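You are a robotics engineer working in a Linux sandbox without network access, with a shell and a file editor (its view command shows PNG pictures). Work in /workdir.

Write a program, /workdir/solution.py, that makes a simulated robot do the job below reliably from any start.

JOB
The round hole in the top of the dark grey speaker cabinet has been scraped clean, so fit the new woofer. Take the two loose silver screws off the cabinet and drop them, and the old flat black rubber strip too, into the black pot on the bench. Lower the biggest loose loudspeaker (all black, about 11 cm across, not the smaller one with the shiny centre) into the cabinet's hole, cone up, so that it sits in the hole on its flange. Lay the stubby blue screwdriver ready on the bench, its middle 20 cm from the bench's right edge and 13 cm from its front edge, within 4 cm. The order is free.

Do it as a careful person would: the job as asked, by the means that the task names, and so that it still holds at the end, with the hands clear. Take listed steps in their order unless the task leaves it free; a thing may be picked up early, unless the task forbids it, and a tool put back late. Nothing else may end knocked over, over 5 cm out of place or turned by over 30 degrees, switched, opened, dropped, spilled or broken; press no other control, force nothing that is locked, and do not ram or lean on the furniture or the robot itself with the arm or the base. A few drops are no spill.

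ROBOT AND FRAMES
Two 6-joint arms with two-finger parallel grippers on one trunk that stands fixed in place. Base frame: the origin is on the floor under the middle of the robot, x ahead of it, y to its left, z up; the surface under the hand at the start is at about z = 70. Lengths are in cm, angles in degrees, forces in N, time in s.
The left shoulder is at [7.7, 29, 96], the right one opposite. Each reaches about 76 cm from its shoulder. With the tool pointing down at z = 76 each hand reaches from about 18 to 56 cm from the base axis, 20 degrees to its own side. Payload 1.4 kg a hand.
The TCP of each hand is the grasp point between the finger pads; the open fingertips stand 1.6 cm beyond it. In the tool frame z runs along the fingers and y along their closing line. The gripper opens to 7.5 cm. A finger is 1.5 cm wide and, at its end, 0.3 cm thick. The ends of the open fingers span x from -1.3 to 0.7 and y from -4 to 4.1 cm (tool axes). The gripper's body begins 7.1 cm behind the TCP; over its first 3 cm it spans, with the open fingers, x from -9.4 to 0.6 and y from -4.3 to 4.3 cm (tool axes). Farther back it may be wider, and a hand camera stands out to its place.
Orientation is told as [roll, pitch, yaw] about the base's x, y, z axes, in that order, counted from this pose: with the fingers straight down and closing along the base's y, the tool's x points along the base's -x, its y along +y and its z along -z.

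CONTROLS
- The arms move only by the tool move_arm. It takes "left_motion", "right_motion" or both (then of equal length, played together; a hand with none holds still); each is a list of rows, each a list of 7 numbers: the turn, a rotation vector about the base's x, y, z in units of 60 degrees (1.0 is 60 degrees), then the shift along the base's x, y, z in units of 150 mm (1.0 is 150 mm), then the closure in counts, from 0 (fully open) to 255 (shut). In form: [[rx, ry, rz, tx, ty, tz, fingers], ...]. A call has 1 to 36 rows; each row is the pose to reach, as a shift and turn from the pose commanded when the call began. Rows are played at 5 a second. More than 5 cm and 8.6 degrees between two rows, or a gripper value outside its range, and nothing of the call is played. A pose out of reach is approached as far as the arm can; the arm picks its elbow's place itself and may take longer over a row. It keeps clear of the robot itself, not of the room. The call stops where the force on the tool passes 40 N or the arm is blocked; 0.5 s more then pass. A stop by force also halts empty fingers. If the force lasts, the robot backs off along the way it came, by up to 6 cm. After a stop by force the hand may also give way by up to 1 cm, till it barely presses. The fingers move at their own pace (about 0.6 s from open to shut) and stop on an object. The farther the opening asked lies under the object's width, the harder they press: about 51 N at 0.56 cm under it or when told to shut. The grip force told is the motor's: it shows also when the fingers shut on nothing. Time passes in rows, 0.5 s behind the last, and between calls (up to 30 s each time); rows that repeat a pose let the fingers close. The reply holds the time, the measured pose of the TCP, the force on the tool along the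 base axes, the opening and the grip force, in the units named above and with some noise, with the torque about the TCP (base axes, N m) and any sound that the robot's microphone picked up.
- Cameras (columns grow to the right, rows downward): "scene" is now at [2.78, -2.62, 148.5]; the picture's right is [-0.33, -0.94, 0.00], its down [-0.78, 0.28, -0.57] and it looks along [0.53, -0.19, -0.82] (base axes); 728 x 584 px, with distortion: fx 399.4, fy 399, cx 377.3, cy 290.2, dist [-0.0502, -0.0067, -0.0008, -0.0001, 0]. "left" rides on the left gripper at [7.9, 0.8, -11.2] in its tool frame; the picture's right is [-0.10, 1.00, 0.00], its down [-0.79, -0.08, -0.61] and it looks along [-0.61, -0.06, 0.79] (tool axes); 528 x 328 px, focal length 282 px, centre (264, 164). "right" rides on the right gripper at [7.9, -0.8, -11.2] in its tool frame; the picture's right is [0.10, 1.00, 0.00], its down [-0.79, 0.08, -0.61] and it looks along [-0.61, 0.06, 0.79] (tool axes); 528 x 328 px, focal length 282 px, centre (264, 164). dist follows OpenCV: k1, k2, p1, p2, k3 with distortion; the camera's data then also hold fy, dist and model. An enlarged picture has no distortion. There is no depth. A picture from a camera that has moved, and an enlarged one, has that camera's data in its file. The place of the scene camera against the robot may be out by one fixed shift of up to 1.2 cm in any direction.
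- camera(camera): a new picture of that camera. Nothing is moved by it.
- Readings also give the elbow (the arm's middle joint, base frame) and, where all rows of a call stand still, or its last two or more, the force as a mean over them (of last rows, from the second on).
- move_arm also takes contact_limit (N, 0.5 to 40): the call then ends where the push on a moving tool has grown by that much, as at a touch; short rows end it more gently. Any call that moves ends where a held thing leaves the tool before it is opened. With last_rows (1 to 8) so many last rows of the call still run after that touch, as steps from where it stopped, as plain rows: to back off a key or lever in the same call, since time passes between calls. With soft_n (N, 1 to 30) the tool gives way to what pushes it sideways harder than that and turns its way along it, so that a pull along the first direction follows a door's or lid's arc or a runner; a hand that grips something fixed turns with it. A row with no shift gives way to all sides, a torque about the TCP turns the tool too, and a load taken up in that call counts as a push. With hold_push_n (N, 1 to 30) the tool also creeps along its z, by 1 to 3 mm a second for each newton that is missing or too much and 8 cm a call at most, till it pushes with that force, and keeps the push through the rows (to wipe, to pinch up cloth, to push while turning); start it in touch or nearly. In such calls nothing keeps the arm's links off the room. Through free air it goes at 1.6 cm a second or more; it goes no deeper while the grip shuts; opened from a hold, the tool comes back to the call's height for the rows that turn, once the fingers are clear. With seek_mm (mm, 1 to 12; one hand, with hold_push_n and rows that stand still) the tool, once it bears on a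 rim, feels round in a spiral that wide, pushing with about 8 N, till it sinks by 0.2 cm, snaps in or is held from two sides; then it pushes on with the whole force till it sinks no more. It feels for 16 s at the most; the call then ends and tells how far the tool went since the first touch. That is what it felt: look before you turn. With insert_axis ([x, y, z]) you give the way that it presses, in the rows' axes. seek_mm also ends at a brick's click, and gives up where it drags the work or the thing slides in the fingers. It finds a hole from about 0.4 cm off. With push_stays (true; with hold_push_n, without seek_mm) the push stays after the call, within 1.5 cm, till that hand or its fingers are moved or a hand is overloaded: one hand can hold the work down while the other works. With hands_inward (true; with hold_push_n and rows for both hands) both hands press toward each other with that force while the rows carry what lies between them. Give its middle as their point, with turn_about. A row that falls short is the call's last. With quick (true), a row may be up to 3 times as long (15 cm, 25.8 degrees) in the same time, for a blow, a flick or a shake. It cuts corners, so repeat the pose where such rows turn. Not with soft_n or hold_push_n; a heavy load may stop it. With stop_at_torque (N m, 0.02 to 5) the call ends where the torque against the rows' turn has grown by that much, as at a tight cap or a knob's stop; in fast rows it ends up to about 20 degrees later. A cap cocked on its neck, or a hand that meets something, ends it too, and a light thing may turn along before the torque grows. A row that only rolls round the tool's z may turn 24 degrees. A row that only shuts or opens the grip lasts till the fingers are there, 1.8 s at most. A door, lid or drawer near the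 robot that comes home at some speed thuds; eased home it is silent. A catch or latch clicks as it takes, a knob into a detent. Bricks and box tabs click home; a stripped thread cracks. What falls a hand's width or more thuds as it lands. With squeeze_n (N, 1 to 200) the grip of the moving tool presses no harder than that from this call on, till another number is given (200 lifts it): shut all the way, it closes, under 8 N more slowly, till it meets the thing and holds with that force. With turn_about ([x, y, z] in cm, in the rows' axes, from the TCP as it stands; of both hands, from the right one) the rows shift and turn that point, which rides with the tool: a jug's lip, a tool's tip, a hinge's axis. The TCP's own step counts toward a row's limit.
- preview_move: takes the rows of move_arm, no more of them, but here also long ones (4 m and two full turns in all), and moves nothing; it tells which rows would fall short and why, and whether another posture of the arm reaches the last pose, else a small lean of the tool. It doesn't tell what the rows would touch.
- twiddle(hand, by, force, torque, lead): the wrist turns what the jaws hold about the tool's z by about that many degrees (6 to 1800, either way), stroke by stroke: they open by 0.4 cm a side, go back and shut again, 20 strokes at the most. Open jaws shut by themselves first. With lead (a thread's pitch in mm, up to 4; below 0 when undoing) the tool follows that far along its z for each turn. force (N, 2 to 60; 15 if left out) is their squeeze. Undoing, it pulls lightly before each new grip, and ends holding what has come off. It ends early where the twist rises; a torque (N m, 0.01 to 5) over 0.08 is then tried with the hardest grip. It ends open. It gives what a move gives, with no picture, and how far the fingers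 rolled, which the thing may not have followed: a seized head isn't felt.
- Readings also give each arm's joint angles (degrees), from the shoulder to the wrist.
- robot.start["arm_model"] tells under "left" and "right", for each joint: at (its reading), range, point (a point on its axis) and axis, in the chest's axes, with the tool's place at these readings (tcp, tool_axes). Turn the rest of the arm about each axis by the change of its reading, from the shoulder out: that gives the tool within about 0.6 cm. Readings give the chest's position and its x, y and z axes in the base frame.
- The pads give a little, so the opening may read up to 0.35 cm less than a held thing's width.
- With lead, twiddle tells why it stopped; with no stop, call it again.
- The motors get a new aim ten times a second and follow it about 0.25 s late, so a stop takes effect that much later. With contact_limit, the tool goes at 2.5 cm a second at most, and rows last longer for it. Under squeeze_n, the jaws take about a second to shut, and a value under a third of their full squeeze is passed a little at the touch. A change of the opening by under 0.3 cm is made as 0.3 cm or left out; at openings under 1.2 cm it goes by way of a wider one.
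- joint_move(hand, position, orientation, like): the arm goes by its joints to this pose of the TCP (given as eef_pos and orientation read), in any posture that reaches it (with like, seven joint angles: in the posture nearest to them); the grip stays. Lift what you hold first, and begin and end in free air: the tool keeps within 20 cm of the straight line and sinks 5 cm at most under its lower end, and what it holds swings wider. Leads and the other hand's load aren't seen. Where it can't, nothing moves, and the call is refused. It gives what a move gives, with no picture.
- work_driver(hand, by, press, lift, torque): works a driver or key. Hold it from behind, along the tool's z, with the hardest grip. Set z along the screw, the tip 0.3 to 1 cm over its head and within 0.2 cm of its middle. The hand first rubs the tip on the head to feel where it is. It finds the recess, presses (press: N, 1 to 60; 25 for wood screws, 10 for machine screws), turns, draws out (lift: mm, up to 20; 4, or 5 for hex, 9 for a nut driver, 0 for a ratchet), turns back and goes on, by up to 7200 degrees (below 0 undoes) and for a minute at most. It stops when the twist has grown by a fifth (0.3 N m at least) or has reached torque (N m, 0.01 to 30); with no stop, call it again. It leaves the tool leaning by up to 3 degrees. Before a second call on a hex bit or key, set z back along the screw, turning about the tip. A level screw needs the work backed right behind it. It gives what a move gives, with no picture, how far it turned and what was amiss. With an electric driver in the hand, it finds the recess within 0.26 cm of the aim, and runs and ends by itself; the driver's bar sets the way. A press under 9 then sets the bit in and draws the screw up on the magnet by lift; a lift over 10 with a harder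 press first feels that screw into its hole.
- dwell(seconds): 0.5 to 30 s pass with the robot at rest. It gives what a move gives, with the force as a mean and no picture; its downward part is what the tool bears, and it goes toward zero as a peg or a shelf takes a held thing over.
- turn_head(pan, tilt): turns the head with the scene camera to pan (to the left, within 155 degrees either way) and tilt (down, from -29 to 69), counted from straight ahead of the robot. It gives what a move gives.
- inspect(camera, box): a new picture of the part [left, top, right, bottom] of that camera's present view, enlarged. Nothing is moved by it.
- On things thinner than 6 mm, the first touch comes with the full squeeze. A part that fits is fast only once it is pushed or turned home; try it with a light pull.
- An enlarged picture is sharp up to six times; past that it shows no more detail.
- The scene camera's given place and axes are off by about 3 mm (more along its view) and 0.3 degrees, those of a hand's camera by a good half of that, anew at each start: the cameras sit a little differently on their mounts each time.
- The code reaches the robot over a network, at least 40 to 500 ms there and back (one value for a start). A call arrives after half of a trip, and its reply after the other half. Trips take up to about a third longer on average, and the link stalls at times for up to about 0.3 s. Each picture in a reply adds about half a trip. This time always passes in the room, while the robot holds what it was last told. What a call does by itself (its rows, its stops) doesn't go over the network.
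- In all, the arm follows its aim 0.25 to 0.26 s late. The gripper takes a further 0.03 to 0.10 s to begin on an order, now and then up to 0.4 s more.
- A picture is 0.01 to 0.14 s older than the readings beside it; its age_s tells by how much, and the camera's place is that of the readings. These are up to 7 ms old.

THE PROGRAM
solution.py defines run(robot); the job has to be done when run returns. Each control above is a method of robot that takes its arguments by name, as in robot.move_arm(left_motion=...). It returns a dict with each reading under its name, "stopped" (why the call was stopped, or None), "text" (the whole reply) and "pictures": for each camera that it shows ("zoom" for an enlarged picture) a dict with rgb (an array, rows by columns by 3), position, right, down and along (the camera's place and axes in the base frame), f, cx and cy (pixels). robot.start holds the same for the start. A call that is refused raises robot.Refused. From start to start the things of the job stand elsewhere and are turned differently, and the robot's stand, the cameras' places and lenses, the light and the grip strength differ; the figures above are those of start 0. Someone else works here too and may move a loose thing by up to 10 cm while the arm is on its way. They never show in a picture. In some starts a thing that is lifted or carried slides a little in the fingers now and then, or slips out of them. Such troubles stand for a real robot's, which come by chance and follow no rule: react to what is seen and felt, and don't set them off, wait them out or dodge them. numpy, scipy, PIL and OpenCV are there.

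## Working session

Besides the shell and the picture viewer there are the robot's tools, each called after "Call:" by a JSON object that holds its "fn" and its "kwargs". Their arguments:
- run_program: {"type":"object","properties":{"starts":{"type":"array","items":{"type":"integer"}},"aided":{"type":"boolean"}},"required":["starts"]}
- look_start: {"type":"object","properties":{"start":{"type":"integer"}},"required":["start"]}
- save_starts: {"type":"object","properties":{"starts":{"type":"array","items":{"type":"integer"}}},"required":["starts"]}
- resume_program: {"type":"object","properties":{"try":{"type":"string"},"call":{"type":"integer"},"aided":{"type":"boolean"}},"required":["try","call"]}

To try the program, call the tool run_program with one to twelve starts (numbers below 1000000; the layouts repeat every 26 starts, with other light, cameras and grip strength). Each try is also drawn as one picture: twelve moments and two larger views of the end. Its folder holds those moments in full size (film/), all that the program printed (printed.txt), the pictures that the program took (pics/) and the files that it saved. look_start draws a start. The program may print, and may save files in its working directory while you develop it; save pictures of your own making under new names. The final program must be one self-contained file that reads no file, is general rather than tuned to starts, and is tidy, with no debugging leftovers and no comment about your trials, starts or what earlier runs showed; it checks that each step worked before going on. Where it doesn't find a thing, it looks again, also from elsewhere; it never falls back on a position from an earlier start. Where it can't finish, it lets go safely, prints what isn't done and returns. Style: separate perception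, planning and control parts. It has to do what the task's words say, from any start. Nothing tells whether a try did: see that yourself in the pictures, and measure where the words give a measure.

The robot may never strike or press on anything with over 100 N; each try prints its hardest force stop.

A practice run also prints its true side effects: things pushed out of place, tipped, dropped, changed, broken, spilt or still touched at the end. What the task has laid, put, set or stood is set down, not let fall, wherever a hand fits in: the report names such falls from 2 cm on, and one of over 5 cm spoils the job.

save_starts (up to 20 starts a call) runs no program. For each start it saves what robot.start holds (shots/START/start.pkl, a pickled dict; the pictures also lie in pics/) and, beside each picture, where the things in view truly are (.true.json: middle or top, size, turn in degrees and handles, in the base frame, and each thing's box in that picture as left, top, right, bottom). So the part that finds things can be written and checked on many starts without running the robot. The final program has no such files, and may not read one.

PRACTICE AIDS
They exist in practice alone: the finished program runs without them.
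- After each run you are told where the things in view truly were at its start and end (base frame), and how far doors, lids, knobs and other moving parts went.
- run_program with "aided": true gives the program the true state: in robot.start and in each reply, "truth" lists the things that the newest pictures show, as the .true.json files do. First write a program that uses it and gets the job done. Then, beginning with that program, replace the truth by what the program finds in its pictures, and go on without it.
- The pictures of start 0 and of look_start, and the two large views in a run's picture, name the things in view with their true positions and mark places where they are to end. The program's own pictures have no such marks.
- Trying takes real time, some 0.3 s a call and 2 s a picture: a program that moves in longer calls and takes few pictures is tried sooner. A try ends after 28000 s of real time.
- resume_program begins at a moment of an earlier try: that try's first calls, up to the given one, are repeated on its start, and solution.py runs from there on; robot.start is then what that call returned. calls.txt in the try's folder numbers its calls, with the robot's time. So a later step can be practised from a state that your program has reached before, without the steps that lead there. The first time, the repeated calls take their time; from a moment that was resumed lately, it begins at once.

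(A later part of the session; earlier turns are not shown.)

Call:
{"fn": "run_program", "kwargs": {"starts": [54,57,59,60,61,62,68,69], "aided": true}}

```text
start 54: the program ran to its end; ended at 1184 s after 421 calls; force stops 0; side effects: new woofer is still touched; picture: runs/022_start54/film.png
truly, at the start (base frame, cm): black rubber strip middle [31.9, -1.7, 70.1], turned 88.0 degrees; black pot top [52.3, -16.0, 70.4], turned 13.0 degrees; old screw middle [45.5, -41.0, 87.6], turned -135.0 degrees; new four-inch woofer middle [27.7, -22.8, 72.4], turned 159.0 degrees; round woofer hole top [42.5, -47.7, 82.3], turned -99.0 degrees; stubby screwdriver middle [19.1, -38.5, 71.6], turned -93.0 degrees; repair bench top top [68.1, -11.8, 70.0], turned -135.0 degrees; subwoofer cabinet middle [44.8, -48.1, 80.8], turned -99.0 degrees; pink repair ticket middle [39.0, -37.3, 70.1], its own corners [[42.4, -35.6, 70.0], [36.4, -34.6, 70.0], [35.7, -39.1, 70.0], [41.6, -40.0, 70.0]], 100% lying open; red speaker wire middle [54.0, -39.2, 72.3]; black speaker wire middle [54.3, -38.9, 72.4]; black flat screwdriver middle [39.4, -64.3, 72.9], turned -128.0 degrees; low black pot middle [52.3, -16.0, 74.3], turned 13.0 degrees; terminal tag middle [62.3, -24.5, 75.1], turned -85.0 degrees
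truly, at the end (base frame, cm): black rubber strip middle [52.6, -15.8, 70.9], turned 24.0 degrees; new four-inch woofer middle [42.9, -47.1, 94.8], turned 138.0 degrees; round woofer hole top [42.5, -47.7, 82.3], turned -99.0 degrees; stubby screwdriver middle [19.1, -38.5, 71.6], turned -93.0 degrees; repair bench top top [68.1, -11.8, 70.0], turned -135.0 degrees; subwoofer cabinet middle [44.8, -48.1, 80.8], turned -99.0 degrees; pink repair ticket middle [39.0, -37.3, 70.1], its own corners [[42.4, -35.6, 70.0], [36.4, -34.6, 70.0], [35.7, -39.1, 70.0], [41.6, -40.0, 70.0]], 100% lying open; red speaker wire middle [54.0, -39.2, 72.3]; black speaker wire middle [54.3, -38.9, 72.4]; terminal tag middle [62.3, -24.5, 75.1], turned -85.0 degrees; three-inch woofer middle [66.7, -25.1, 76.7], turned -123.0 degrees; low black pot middle [52.3, -16.0, 74.3], turned 13.0 degrees; white cable middle [72.8, -41.9, 73.8]; square speaker box middle [67.7, -24.9, 72.6], turned -135.0 degrees; speaker magnet middle [74.8, -49.5, 75.6], turned -135.0 degrees; amplifier board middle [67.4, -18.3, 76.6], turned -135.0 degrees
truly, parts that move: radio volume knob turns from 0 (shut) to 270 (open) degrees: 0 at the start, 0 to 0 on the way, 0 at the end; right bench drawer slides from 0 (shut) to 280 (open) mm: 0 at the start, 0 to 0 on the way, 0 at the end; radio tuning knob turns from 0 (shut) to 270 (open) degrees: 0 at the start, 0 to 0 on the way, 0 at the end; radio tone knob turns from 0 (shut) to 270 (open) degrees: 0 at the start, 0 to 0 on the way, 0 at the end; left bench drawer slides from 0 (shut) to 280 (open) mm: 0 at the start, 0 to 0 on the way, 0 at the end; radio mode slider slides from 0 (shut) to 12 (open) mm: 0 at the start, 0 to 0 on the way, 0 at the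 end
woofer: no way to seat it from this grasp
woofer: no way to seat it from this grasp
woofer: no way to seat it from this grasp
woofer: it can't be seen in the fingers
woofer: it can't be seen in the fingers
woofer: it can't be seen in the fingers
woofer: it can't be seen in the fingers
woofer: it can't be seen in the fingers
woofer: it can't be seen in the fingers
woofer: it can't be seen in the fingers
woofer: it can't be seen in the fingers
woofer: it can't be seen in the fingers
screwdriver: can't find the screwdriver
screwdriver: can't find the screwdriver
screwdriver: can't find the screwdriver
screwdriver: can't find the screwdriver
screwdriver: can't find the screwdriver
woofer: it can't be seen in the fingers
woofer: it can't be seen in the fingers
woofer: it can't be seen in the fingers
woofer: it can't be seen in the fingers
woofer: it can't be seen in the fingers
woofer: it can't be seen in the fingers
CUT

start 57: the program ran to its end; ended at 868 s after 421 calls; force stops 0; side effects: none; picture: runs/022_start57/film.png
truly, at the start (base frame, cm): black rubber strip middle [37.6, 14.6, 70.1], turned 142.0 degrees; new four-inch woofer middle [31.9, -3.1, 72.4], turned -124.0 degrees; stubby screwdriver middle [47.2, -13.4, 71.6], turned -63.0 degrees; repair bench top top [61.5, 39.8, 70.0], turned -90.0 degrees; iron socket switch middle [27.2, -5.0, 61.1], turned to -12.0 degrees (shut -12.0, open 12.0); low black pot middle [52.9, 28.0, 74.3], turned 67.0 degrees
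truly, at the end (base frame, cm): black rubber strip middle [53.2, 28.6, 70.5], turned -173.0 degrees; old screw middle [55.9, 30.6, 71.1], turned 114.0 degrees; new four-inch woofer middle [68.4, -3.8, 84.8], turned -101.0 degrees; stubby screwdriver middle [38.4, -2.0, 71.6], turned -59.0 degrees; repair bench top top [61.5, 39.8, 70.0], turned -90.0 degrees; low black pot middle [52.9, 28.0, 74.3], turned 67.0 degrees; right bench drawer middle [42.5, 23.0, 59.7], slid to 0.0 (shut 0.0, open 28.0); iron socket switch middle [27.2, -5.0, 61.1], turned to -12.0 degrees (shut -12.0, open 12.0); pink repair ticket middle [59.0, 1.2, 70.1], its own corners [[60.1, 4.8, 70.0], [55.3, 1.3, 70.0], [57.9, -2.4, 70.0], [62.7, 1.1, 70.0]], 100% lying open; amplifier board middle [65.6, 34.7, 76.6], turned -90.0 degrees
truly, parts that move: iron socket switch turns from -12 (shut) to 12 (open) degrees: -12 at the start, -12 to -12 on the way, -12 at the end; lighter key slides from 0 (shut) to 4 (open) mm: -0 at the start, -0 to -0 on the way, -0 at the end; radio volume knob turns from 0 (shut) to 270 (open) degrees: 0 at the start, 0 to 0 on the way, 0 at the end; radio tuning knob turns from 0 (shut) to 270 (open) degrees: 0 at the start, 0 to 0 on the way, 0 at the end; radio tone knob turns from 0 (shut) to 270 (open) degrees: 0 at the start, 0 to 0 on the way, 0 at the end; right bench drawer slides from 0 (shut) to 280 (open) mm: 0 at the start, 0 to 0 on the way, 0 at the end
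screw: the fingers shut to 0.0 cm
screw: can't find a screw
screw: can't find a screw
screw: can't find a screw
screw: can't find a screw
screw: can't find a screw
screw: can't find a screw
strip: the fingers shut to 0.0 cm
screw: can't find the cabinet
screw: can't find the cabinet
screw: can't find the cabinet
screw: can't find the cabinet
screw: can't find the cabinet
screw: can't find the cabinet
CUT

start 59: the program ran to its end; ended at 377 s after 190 calls; force stops 0; side effects: none; picture: runs/022_start59/film.png
truly, at the start (base frame, cm): black rubber strip middle [22.7, 11.7, 70.1], turned -10.0 degrees; black pot top [37.7, 17.5, 70.4], turned 36.0 degrees; new four-inch woofer middle [28.0, -6.1, 72.4], turned -91.0 degrees; round woofer hole top [58.8, -8.7, 82.3], turned -54.0 degrees; stubby screwdriver middle [38.5, -18.1, 71.6], turned -27.0 degrees; repair bench top top [51.5, 34.8, 70.0], turned -90.0 degrees; low black pot middle [37.7, 17.5, 74.3], turned 36.0 degrees; pink repair ticket middle [49.0, -3.8, 70.1], its own corners [[50.1, -0.2, 70.0], [45.3, -3.8, 70.0], [47.9, -7.4, 70.0], [52.7, -3.9, 70.0]], 100% lying open; subwoofer cabinet middle [60.7, -7.3, 80.8], turned -54.0 degrees; terminal tag middle [56.4, 21.8, 75.1], turned -40.0 degrees; amplifier board middle [55.6, 29.7, 76.6], turned -90.0 degrees; three-inch woofer middle [59.9, 24.4, 76.7], turned -78.0 degrees; black speaker wire middle [60.9, 5.8, 72.4]; short cream wire middle [60.9, 20.1, 75.1], turned -90.0 degrees
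truly, at the end (base frame, cm): black rubber strip middle [38.5, 17.9, 71.1], turned -116.0 degrees; black pot top [37.9, 17.6, 70.4], turned 36.0 degrees; old screw middle [36.2, 14.3, 70.6], turned -99.0 degrees; new four-inch woofer middle [58.5, -8.4, 84.8], turned -29.0 degrees; stubby screwdriver middle [29.0, -7.5, 71.6], turned -55.0 degrees; repair bench top top [51.5, 34.8, 70.0], turned -90.0 degrees
truly, parts that move: radio volume knob turns from 0 (shut) to 270 (open) degrees: 0 at the start, 0 to 0 on the way, 0 at the end; radio tuning knob turns from 0 (shut) to 270 (open) degrees: 0 at the start, 0 to 0 on the way, 0 at the end; work lamp switch turns from -12 (shut) to 12 (open) degrees: 12 at the start, 12 to 12 on the way, 12 at the end; radio tone knob turns from 0 (shut) to 270 (open) degrees: 0 at the start, 0 to 0 on the way, 0 at the end

start 60: the program ran to its end; ended at 853 s after 421 calls; force stops 0; side effects: none; picture: runs/022_start60/film.png
truly, at the start (base frame, cm): black rubber strip middle [30.6, 18.1, 70.1], turned 1.0 degrees; black pot top [46.7, 29.3, 70.4], turned 10.0 degrees; new four-inch woofer middle [33.1, -2.9, 72.4], turned -45.0 degrees; round woofer hole top [68.8, -3.7, 82.3], turned -54.0 degrees; stubby screwdriver middle [49.2, -13.0, 71.6], turned 25.0 degrees; repair bench top top [61.5, 39.8, 70.0], turned -90.0 degrees; low black pot middle [46.7, 29.3, 74.3], turned 10.0 degrees; iron socket switch middle [27.2, -5.0, 61.1], turned to -12.0 degrees (shut -12.0, open 12.0); right bench drawer middle [42.5, 23.0, 59.7], slid to 0.0 (shut 0.0, open 28.0); pink repair ticket middle [59.0, 1.2, 70.1], its own corners [[60.1, 4.8, 70.0], [55.3, 1.2, 70.0], [57.9, -2.4, 70.0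], [62.7, 1.1, 70.0]], 100% lying open
truly, at the end (base frame, cm): black rubber strip middle [47.1, 28.7, 70.5], turned -1.0 degrees; new four-inch woofer middle [68.3, -3.7, 84.8], turned -13.0 degrees; stubby screwdriver middle [37.9, -0.6, 71.6], turned 32.0 degrees; repair bench top top [61.5, 39.8, 70.0], turned -90.0 degrees; iron socket switch middle [27.2, -5.0, 61.1], turned to -12.0 degrees (shut -12.0, open 12.0); soldering iron plug middle [45.0, -20.9, 61.2], turned 0.0 degrees
truly, parts that move: iron socket switch turns from -12 (shut) to 12 (open) degrees: -12 at the start, -12 to -12 on the way, -12 at the end; right bench drawer slides from 0 (shut) to 280 (open) mm: 0 at the start, 0 to 0 on the way, 0 at the end; radio volume knob turns from 0 (shut) to 270 (open) degrees: 0 at the start, 0 to 0 on the way, 0 at the end; radio tuning knob turns from 0 (shut) to 270 (open) degrees: 0 at the start, 0 to 0 on the way, 0 at the end; radio tone knob turns from 0 (shut) to 270 (open) degrees: 0 at the start, 0 to 0 on the way, 0 at the end; radio mode slider slides from 0 (shut) to 12 (open) mm: 0 at the start, 0 to 0 on the way, 0 at the end
screw: the fingers shut to 0.0 cm
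screw: can't find a screw
screw: can't find a screw
screw: can't find a screw
screw: can't find a screw
screw: can't find a screw
screw: can't find a screw
woofer: it does not go down into the hole
woofer: it does not go down into the hole
woofer: it does not go down into the hole
screw: can't find the cabinet
screw: can't find the cabinet
screw: can't find the cabinet
CUT

start 61: the program ran to its end; ended at 844 s after 421 calls; force stops 0; side effects: none; picture: runs/022_start61/film.png
truly, at the start (base frame, cm): black rubber strip middle [37.2, 11.3, 70.1], turned -154.0 degrees; black pot top [46.6, 21.3, 70.4], turned -173.0 degrees; new four-inch woofer middle [37.1, -3.2, 72.4], turned -176.0 degrees; round woofer hole top [63.8, -8.7, 82.3], turned -54.0 degrees; stubby screwdriver middle [39.7, -17.4, 71.6], turned 99.0 degrees; repair bench top top [56.5, 34.8, 70.0], turned -90.0 degrees; low black pot middle [46.6, 21.3, 74.3], turned -173.0 degrees; terminal tag middle [61.4, 21.8, 75.1], turned -40.0 degrees; pink repair ticket middle [54.0, -3.8, 70.1], its own corners [[55.1, -0.2, 70.0], [50.3, -3.8, 70.0], [52.9, -7.4, 70.0], [57.7, -3.9, 70.0]], 100% lying open; amplifier board middle [60.6, 29.7, 76.6], turned -90.0 degrees; right bench drawer middle [37.5, 18.0, 59.7], slid to 0.0 (shut 0.0, open 28.0); three-inch woofer middle [64.9, 24.4, 76.7], turned -78.0 degrees; subwoofer cabinet middle [65.7, -7.3, 80.8], turned -54.0 degrees; radio volume knob middle [59.1, 41.0, 80.6], turned to 0.0 degrees (shut 0.0, open 270.0)
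truly, at the end (base frame, cm): black rubber strip middle [48.2, 19.7, 73.8], turned 165.0 degrees; black pot top [45.8, 20.7, 70.4], turned 179.0 degrees; new four-inch woofer middle [63.5, -8.8, 84.8], turned 179.0 degrees; stubby screwdriver middle [34.1, -5.5, 71.6], turned 110.0 degrees; repair bench top top [56.5, 34.8, 70.0], turned -90.0 degrees; pink repair ticket middle [54.0, -3.8, 70.1], its own corners [[55.1, -0.2, 70.0], [50.3, -3.8, 70.0], [52.9, -7.4, 70.0], [57.7, -3.9, 70.0]], 100% lying open; right bench drawer middle [37.5, 18.0, 59.7], slid to 0.0 (shut 0.0, open 28.0); low black pot middle [45.8, 20.7, 74.3], turned 179.0 degrees; subwoofer cabinet middle [65.7, -7.3, 80.8], turned -54.0 degrees; red speaker wire middle [65.9, 5.4, 72.3]; black speaker wire middle [65.9, 5.8, 72.4]; black flat screwdriver middle [73.3, -22.6, 72.9], turned -83.0 degrees; terminal tag middle [61.4, 21.8, 75.1], turned -40.0 degrees; soldering iron cord middle [61.5, -27.7, 46.3]; short cream wire middle [65.9, 20.1, 75.1], turned -90.0 degrees; three-inch woofer middle [64.9, 24.4, 76.7], turned -78.0 degrees
truly, parts that move: right bench drawer slides from 0 (shut) to 280 (open) mm: 0 at the start, 0 to 0 on the way, 0 at the end; radio volume knob turns from 0 (shut) to 270 (open) degrees: 0 at the start, 0 to 0 on the way, 0 at the end; lighter key slides from 0 (shut) to 4 (open) mm: -0 at the start, -0 to -0 on the way, -0 at the end; radio tuning knob turns from 0 (shut) to 270 (open) degrees: 0 at the start, 0 to 0 on the way, 0 at the end; radio tone knob turns from 0 (shut) to 270 (open) degrees: 0 at the start, 0 to 0 on the way, 0 at the end; iron socket switch turns from -12 (shut) to 12 (open) degrees: -12 at the start, -12 to -12 on the way,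 -12 at the end; iron heat dial turns from 0 (shut) to 240 (open) degrees: 140 at the start, 140 to 140 on the way, 140 at the end
strip: the fingers shut to 0.0 cm
woofer: the fingers shut to 1.25 cm
woofer: the fingers shut to 0.0 cm
woofer: the fingers shut to 1.14 cm
woofer: the fingers shut to 1.1 cm
screwdriver: no way to reach it
screwdriver: no way to reach it
screwdriver: no way to reach it
screwdriver: no way to reach it
woofer: the fingers shut to 1.06 cm
CUT

start 62: the program ran to its end; ended at 437 s after 184 calls; force stops 0; side effects: none; picture: runs/022_start62/film.png
truly, at the start (base frame, cm): black rubber strip middle [41.8, 10.2, 70.1], turned -11.0 degrees; new four-inch woofer middle [43.6, -3.3, 72.4], turned 57.0 degrees; stubby screwdriver middle [47.8, -19.7, 71.6], turned 109.0 degrees; repair bench top top [61.5, 34.8, 70.0], turned -90.0 degrees; iron socket switch middle [27.2, -10.0, 61.1], turned to -12.0 degrees (shut -12.0, open 12.0); radio tone knob middle [64.1, 45.6, 80.6], turned to 0.0 degrees (shut 0.0, open 270.0); radio tuning knob middle [64.1, 43.3, 80.6], turned to 0.0 degrees (shut 0.0, open 270.0); low black pot middle [50.4, 23.3, 74.3], turned 105.0 degrees; radio volume knob middle [64.1, 41.0, 80.6], turned to 0.0 degrees (shut 0.0, open 270.0)
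truly, at the end (base frame, cm): black rubber strip middle [50.9, 23.4, 70.9], turned -8.0 degrees; old screw middle [53.1, 24.0, 70.7], turned -93.0 degrees; new four-inch woofer middle [68.5, -8.5, 84.8], turned 62.0 degrees; stubby screwdriver middle [38.8, -7.0, 70.9], turned -90.0 degrees; repair bench top top [61.5, 34.8, 70.0], turned -90.0 degrees
truly, parts that move: iron socket switch turns from -12 (shut) to 12 (open) degrees: -12 at the start, -12 to -12 on the way, -12 at the end; radio tone knob turns from 0 (shut) to 270 (open) degrees: 0 at the start, 0 to 0 on the way, 0 at the end; radio tuning knob turns from 0 (shut) to 270 (open) degrees: 0 at the start, 0 to 0 on the way, 0 at the end; radio volume knob turns from 0 (shut) to 270 (open) degrees: 0 at the start, 0 to 0 on the way, 0 at the end; lighter key slides from 0 (shut) to 4 (open) mm: -0 at the start, -0 to -0 on the way, -0 at the end; right bench drawer slides from 0 (shut) to 280 (open) mm: 0 at the start, 0 to 0 on the way, 0 at the end
screwdriver: it slipped out of the fingers

start 68: the program ran to its end; ended at 960 s after 391 calls; force stops 0; side effects: none; picture: runs/022_start68/film.png
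truly, at the start (base frame, cm): black rubber strip middle [31.3, 19.2, 70.1], turned -64.0 degrees; black pot top [44.4, 13.8, 70.4], turned -77.0 degrees; new four-inch woofer middle [35.0, -7.1, 72.4], turned -165.0 degrees; round woofer hole top [58.8, -8.7, 82.3], turned -54.0 degrees; stubby screwdriver middle [36.3, -18.2, 71.6], turned -178.0 degrees; repair bench top top [51.5, 34.8, 70.0], turned -90.0 degrees; low black pot middle [44.4, 13.8, 74.3], turned -77.0 degrees; subwoofer cabinet middle [60.7, -7.3, 80.8], turned -54.0 degrees; pink repair ticket middle [49.0, -3.8, 70.1], its own corners [[50.1, -0.2, 70.0], [45.3, -3.8, 70.0], [47.9, -7.4, 70.0], [52.7, -3.9, 70.0]], 100% lying open; terminal tag middle [56.4, 21.8, 75.1], turned -40.0 degrees; amplifier board middle [55.6, 29.7, 76.6], turned -90.0 degrees; three-inch woofer middle [59.9, 24.4, 76.7], turned -78.0 degrees; short cream wire middle [60.9, 20.1, 75.1], turned -90.0 degrees; radio volume knob middle [54.1, 41.0, 80.6], turned to 0.0 degrees (shut 0.0, open 270.0); black speaker wire middle [60.9, 5.8, 72.4]; red speaker wire middle [60.9, 5.4, 72.3]
truly, at the end (base frame, cm): black rubber strip middle [31.2, 19.1, 70.1], turned -65.0 degrees; black pot top [45.8, 11.4, 70.4], turned -83.0 degrees; new four-inch woofer middle [58.4, -8.7, 84.8], turned -106.0 degrees; stubby screwdriver middle [28.7, -7.2, 71.6], turned -132.0 degrees; repair bench top top [51.5, 34.8, 70.0], turned -90.0 degrees
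truly, parts that move: radio volume knob turns from 0 (shut) to 270 (open) degrees: 0 at the start, 0 to 0 on the way, 0 at the end; radio tuning knob turns from 0 (shut) to 270 (open) degrees: 0 at the start, 0 to 0 on the way, 0 at the end; radio tone knob turns from 0 (shut) to 270 (open) degrees: 0 at the start, 0 to 0 on the way, 0 at the end; iron heat dial turns from 0 (shut) to 240 (open) degrees: 140 at the start, 140 to 140 on the way, 140 at the end
strip: the fingers shut to 0.0 cm
strip: the fingers shut to 0.0 cm
strip: the fingers shut to 0.0 cm
strip: the fingers shut to 0.0 cm
woofer: it can't be seen in the fingers
woofer: it can't be seen in the fingers
woofer: it can't be seen in the fingers
woofer: the fingers shut to 0.96 cm
woofer: the fingers shut to 0.0 cm
strip: the fingers shut to 0.0 cm
strip: the fingers shut to 0.0 cm
strip: the fingers shut to 0.0 cm
strip: the fingers shut to 0.0 cm
Not done: the rubber strip in the pot

start 69: the program ran to its end; ended at 754 s after 329 calls; force stops 0; side effects: none; picture: runs/022_start69/film.png
truly, at the start (base frame, cm): black rubber strip middle [38.3, 22.8, 70.1], turned -24.0 degrees; black pot top [45.9, 11.5, 70.4], turned 87.0 degrees; new four-inch woofer middle [32.4, 8.4, 72.4], turned -173.0 degrees; stubby screwdriver middle [46.0, -12.2, 71.6], turned 76.0 degrees; repair bench top top [61.5, 39.8, 70.0], turned -90.0 degrees; low black pot middle [45.9, 11.5, 74.3], turned 87.0 degrees; iron socket switch middle [27.2, -5.0, 61.1], turned to -12.0 degrees (shut -12.0, open 12.0); right bench drawer middle [42.5, 23.0, 59.7], slid to 0.0 (shut 0.0, open 28.0); pink repair ticket middle [59.0, 1.2, 70.1], its own corners [[60.1, 4.8, 70.0], [55.3, 1.2,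 70.0], [57.9, -2.4, 70.0], [62.7, 1.1, 70.0]], 100% lying open
truly, at the end (base frame, cm): black rubber strip middle [48.8, 10.3, 70.5], turned -30.0 degrees; black pot top [49.0, 10.5, 70.4], turned 86.0 degrees; new four-inch woofer middle [68.5, -3.4, 84.8], turned -93.0 degrees; stubby screwdriver middle [39.3, -2.4, 71.6], turned 60.0 degrees; repair bench top top [61.5, 39.8, 70.0], turned -90.0 degrees
truly, parts that move: iron socket switch turns from -12 (shut) to 12 (open) degrees: -12 at the start, -12 to -12 on the way, -12 at the end; right bench drawer slides from 0 (shut) to 280 (open) mm: 0 at the start, 0 to 0 on the way, 0 at the end; radio volume knob turns from 0 (shut) to 270 (open) degrees: 0 at the start, 0 to 0 on the way, 0 at the end; radio tuning knob turns from 0 (shut) to 270 (open) degrees: 0 at the start, 0 to 0 on the way, 0 at the end; radio tone knob turns from 0 (shut) to 270 (open) degrees: 0 at the start, 0 to 0 on the way, 0 at the end
strip: the fingers shut to 0.0 cm
strip: the fingers shut to 0.0 cm
woofer: it slipped out of the fingers
woofer: it slipped out of the fingers
woofer: the fingers shut to 1.14 cm
woofer: the fingers shut to 0.94 cm
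woofer: the fingers shut to 0.88 cm
woofer: the fingers shut to 0.98 cm
woofer: it slipped out of the fingers
```

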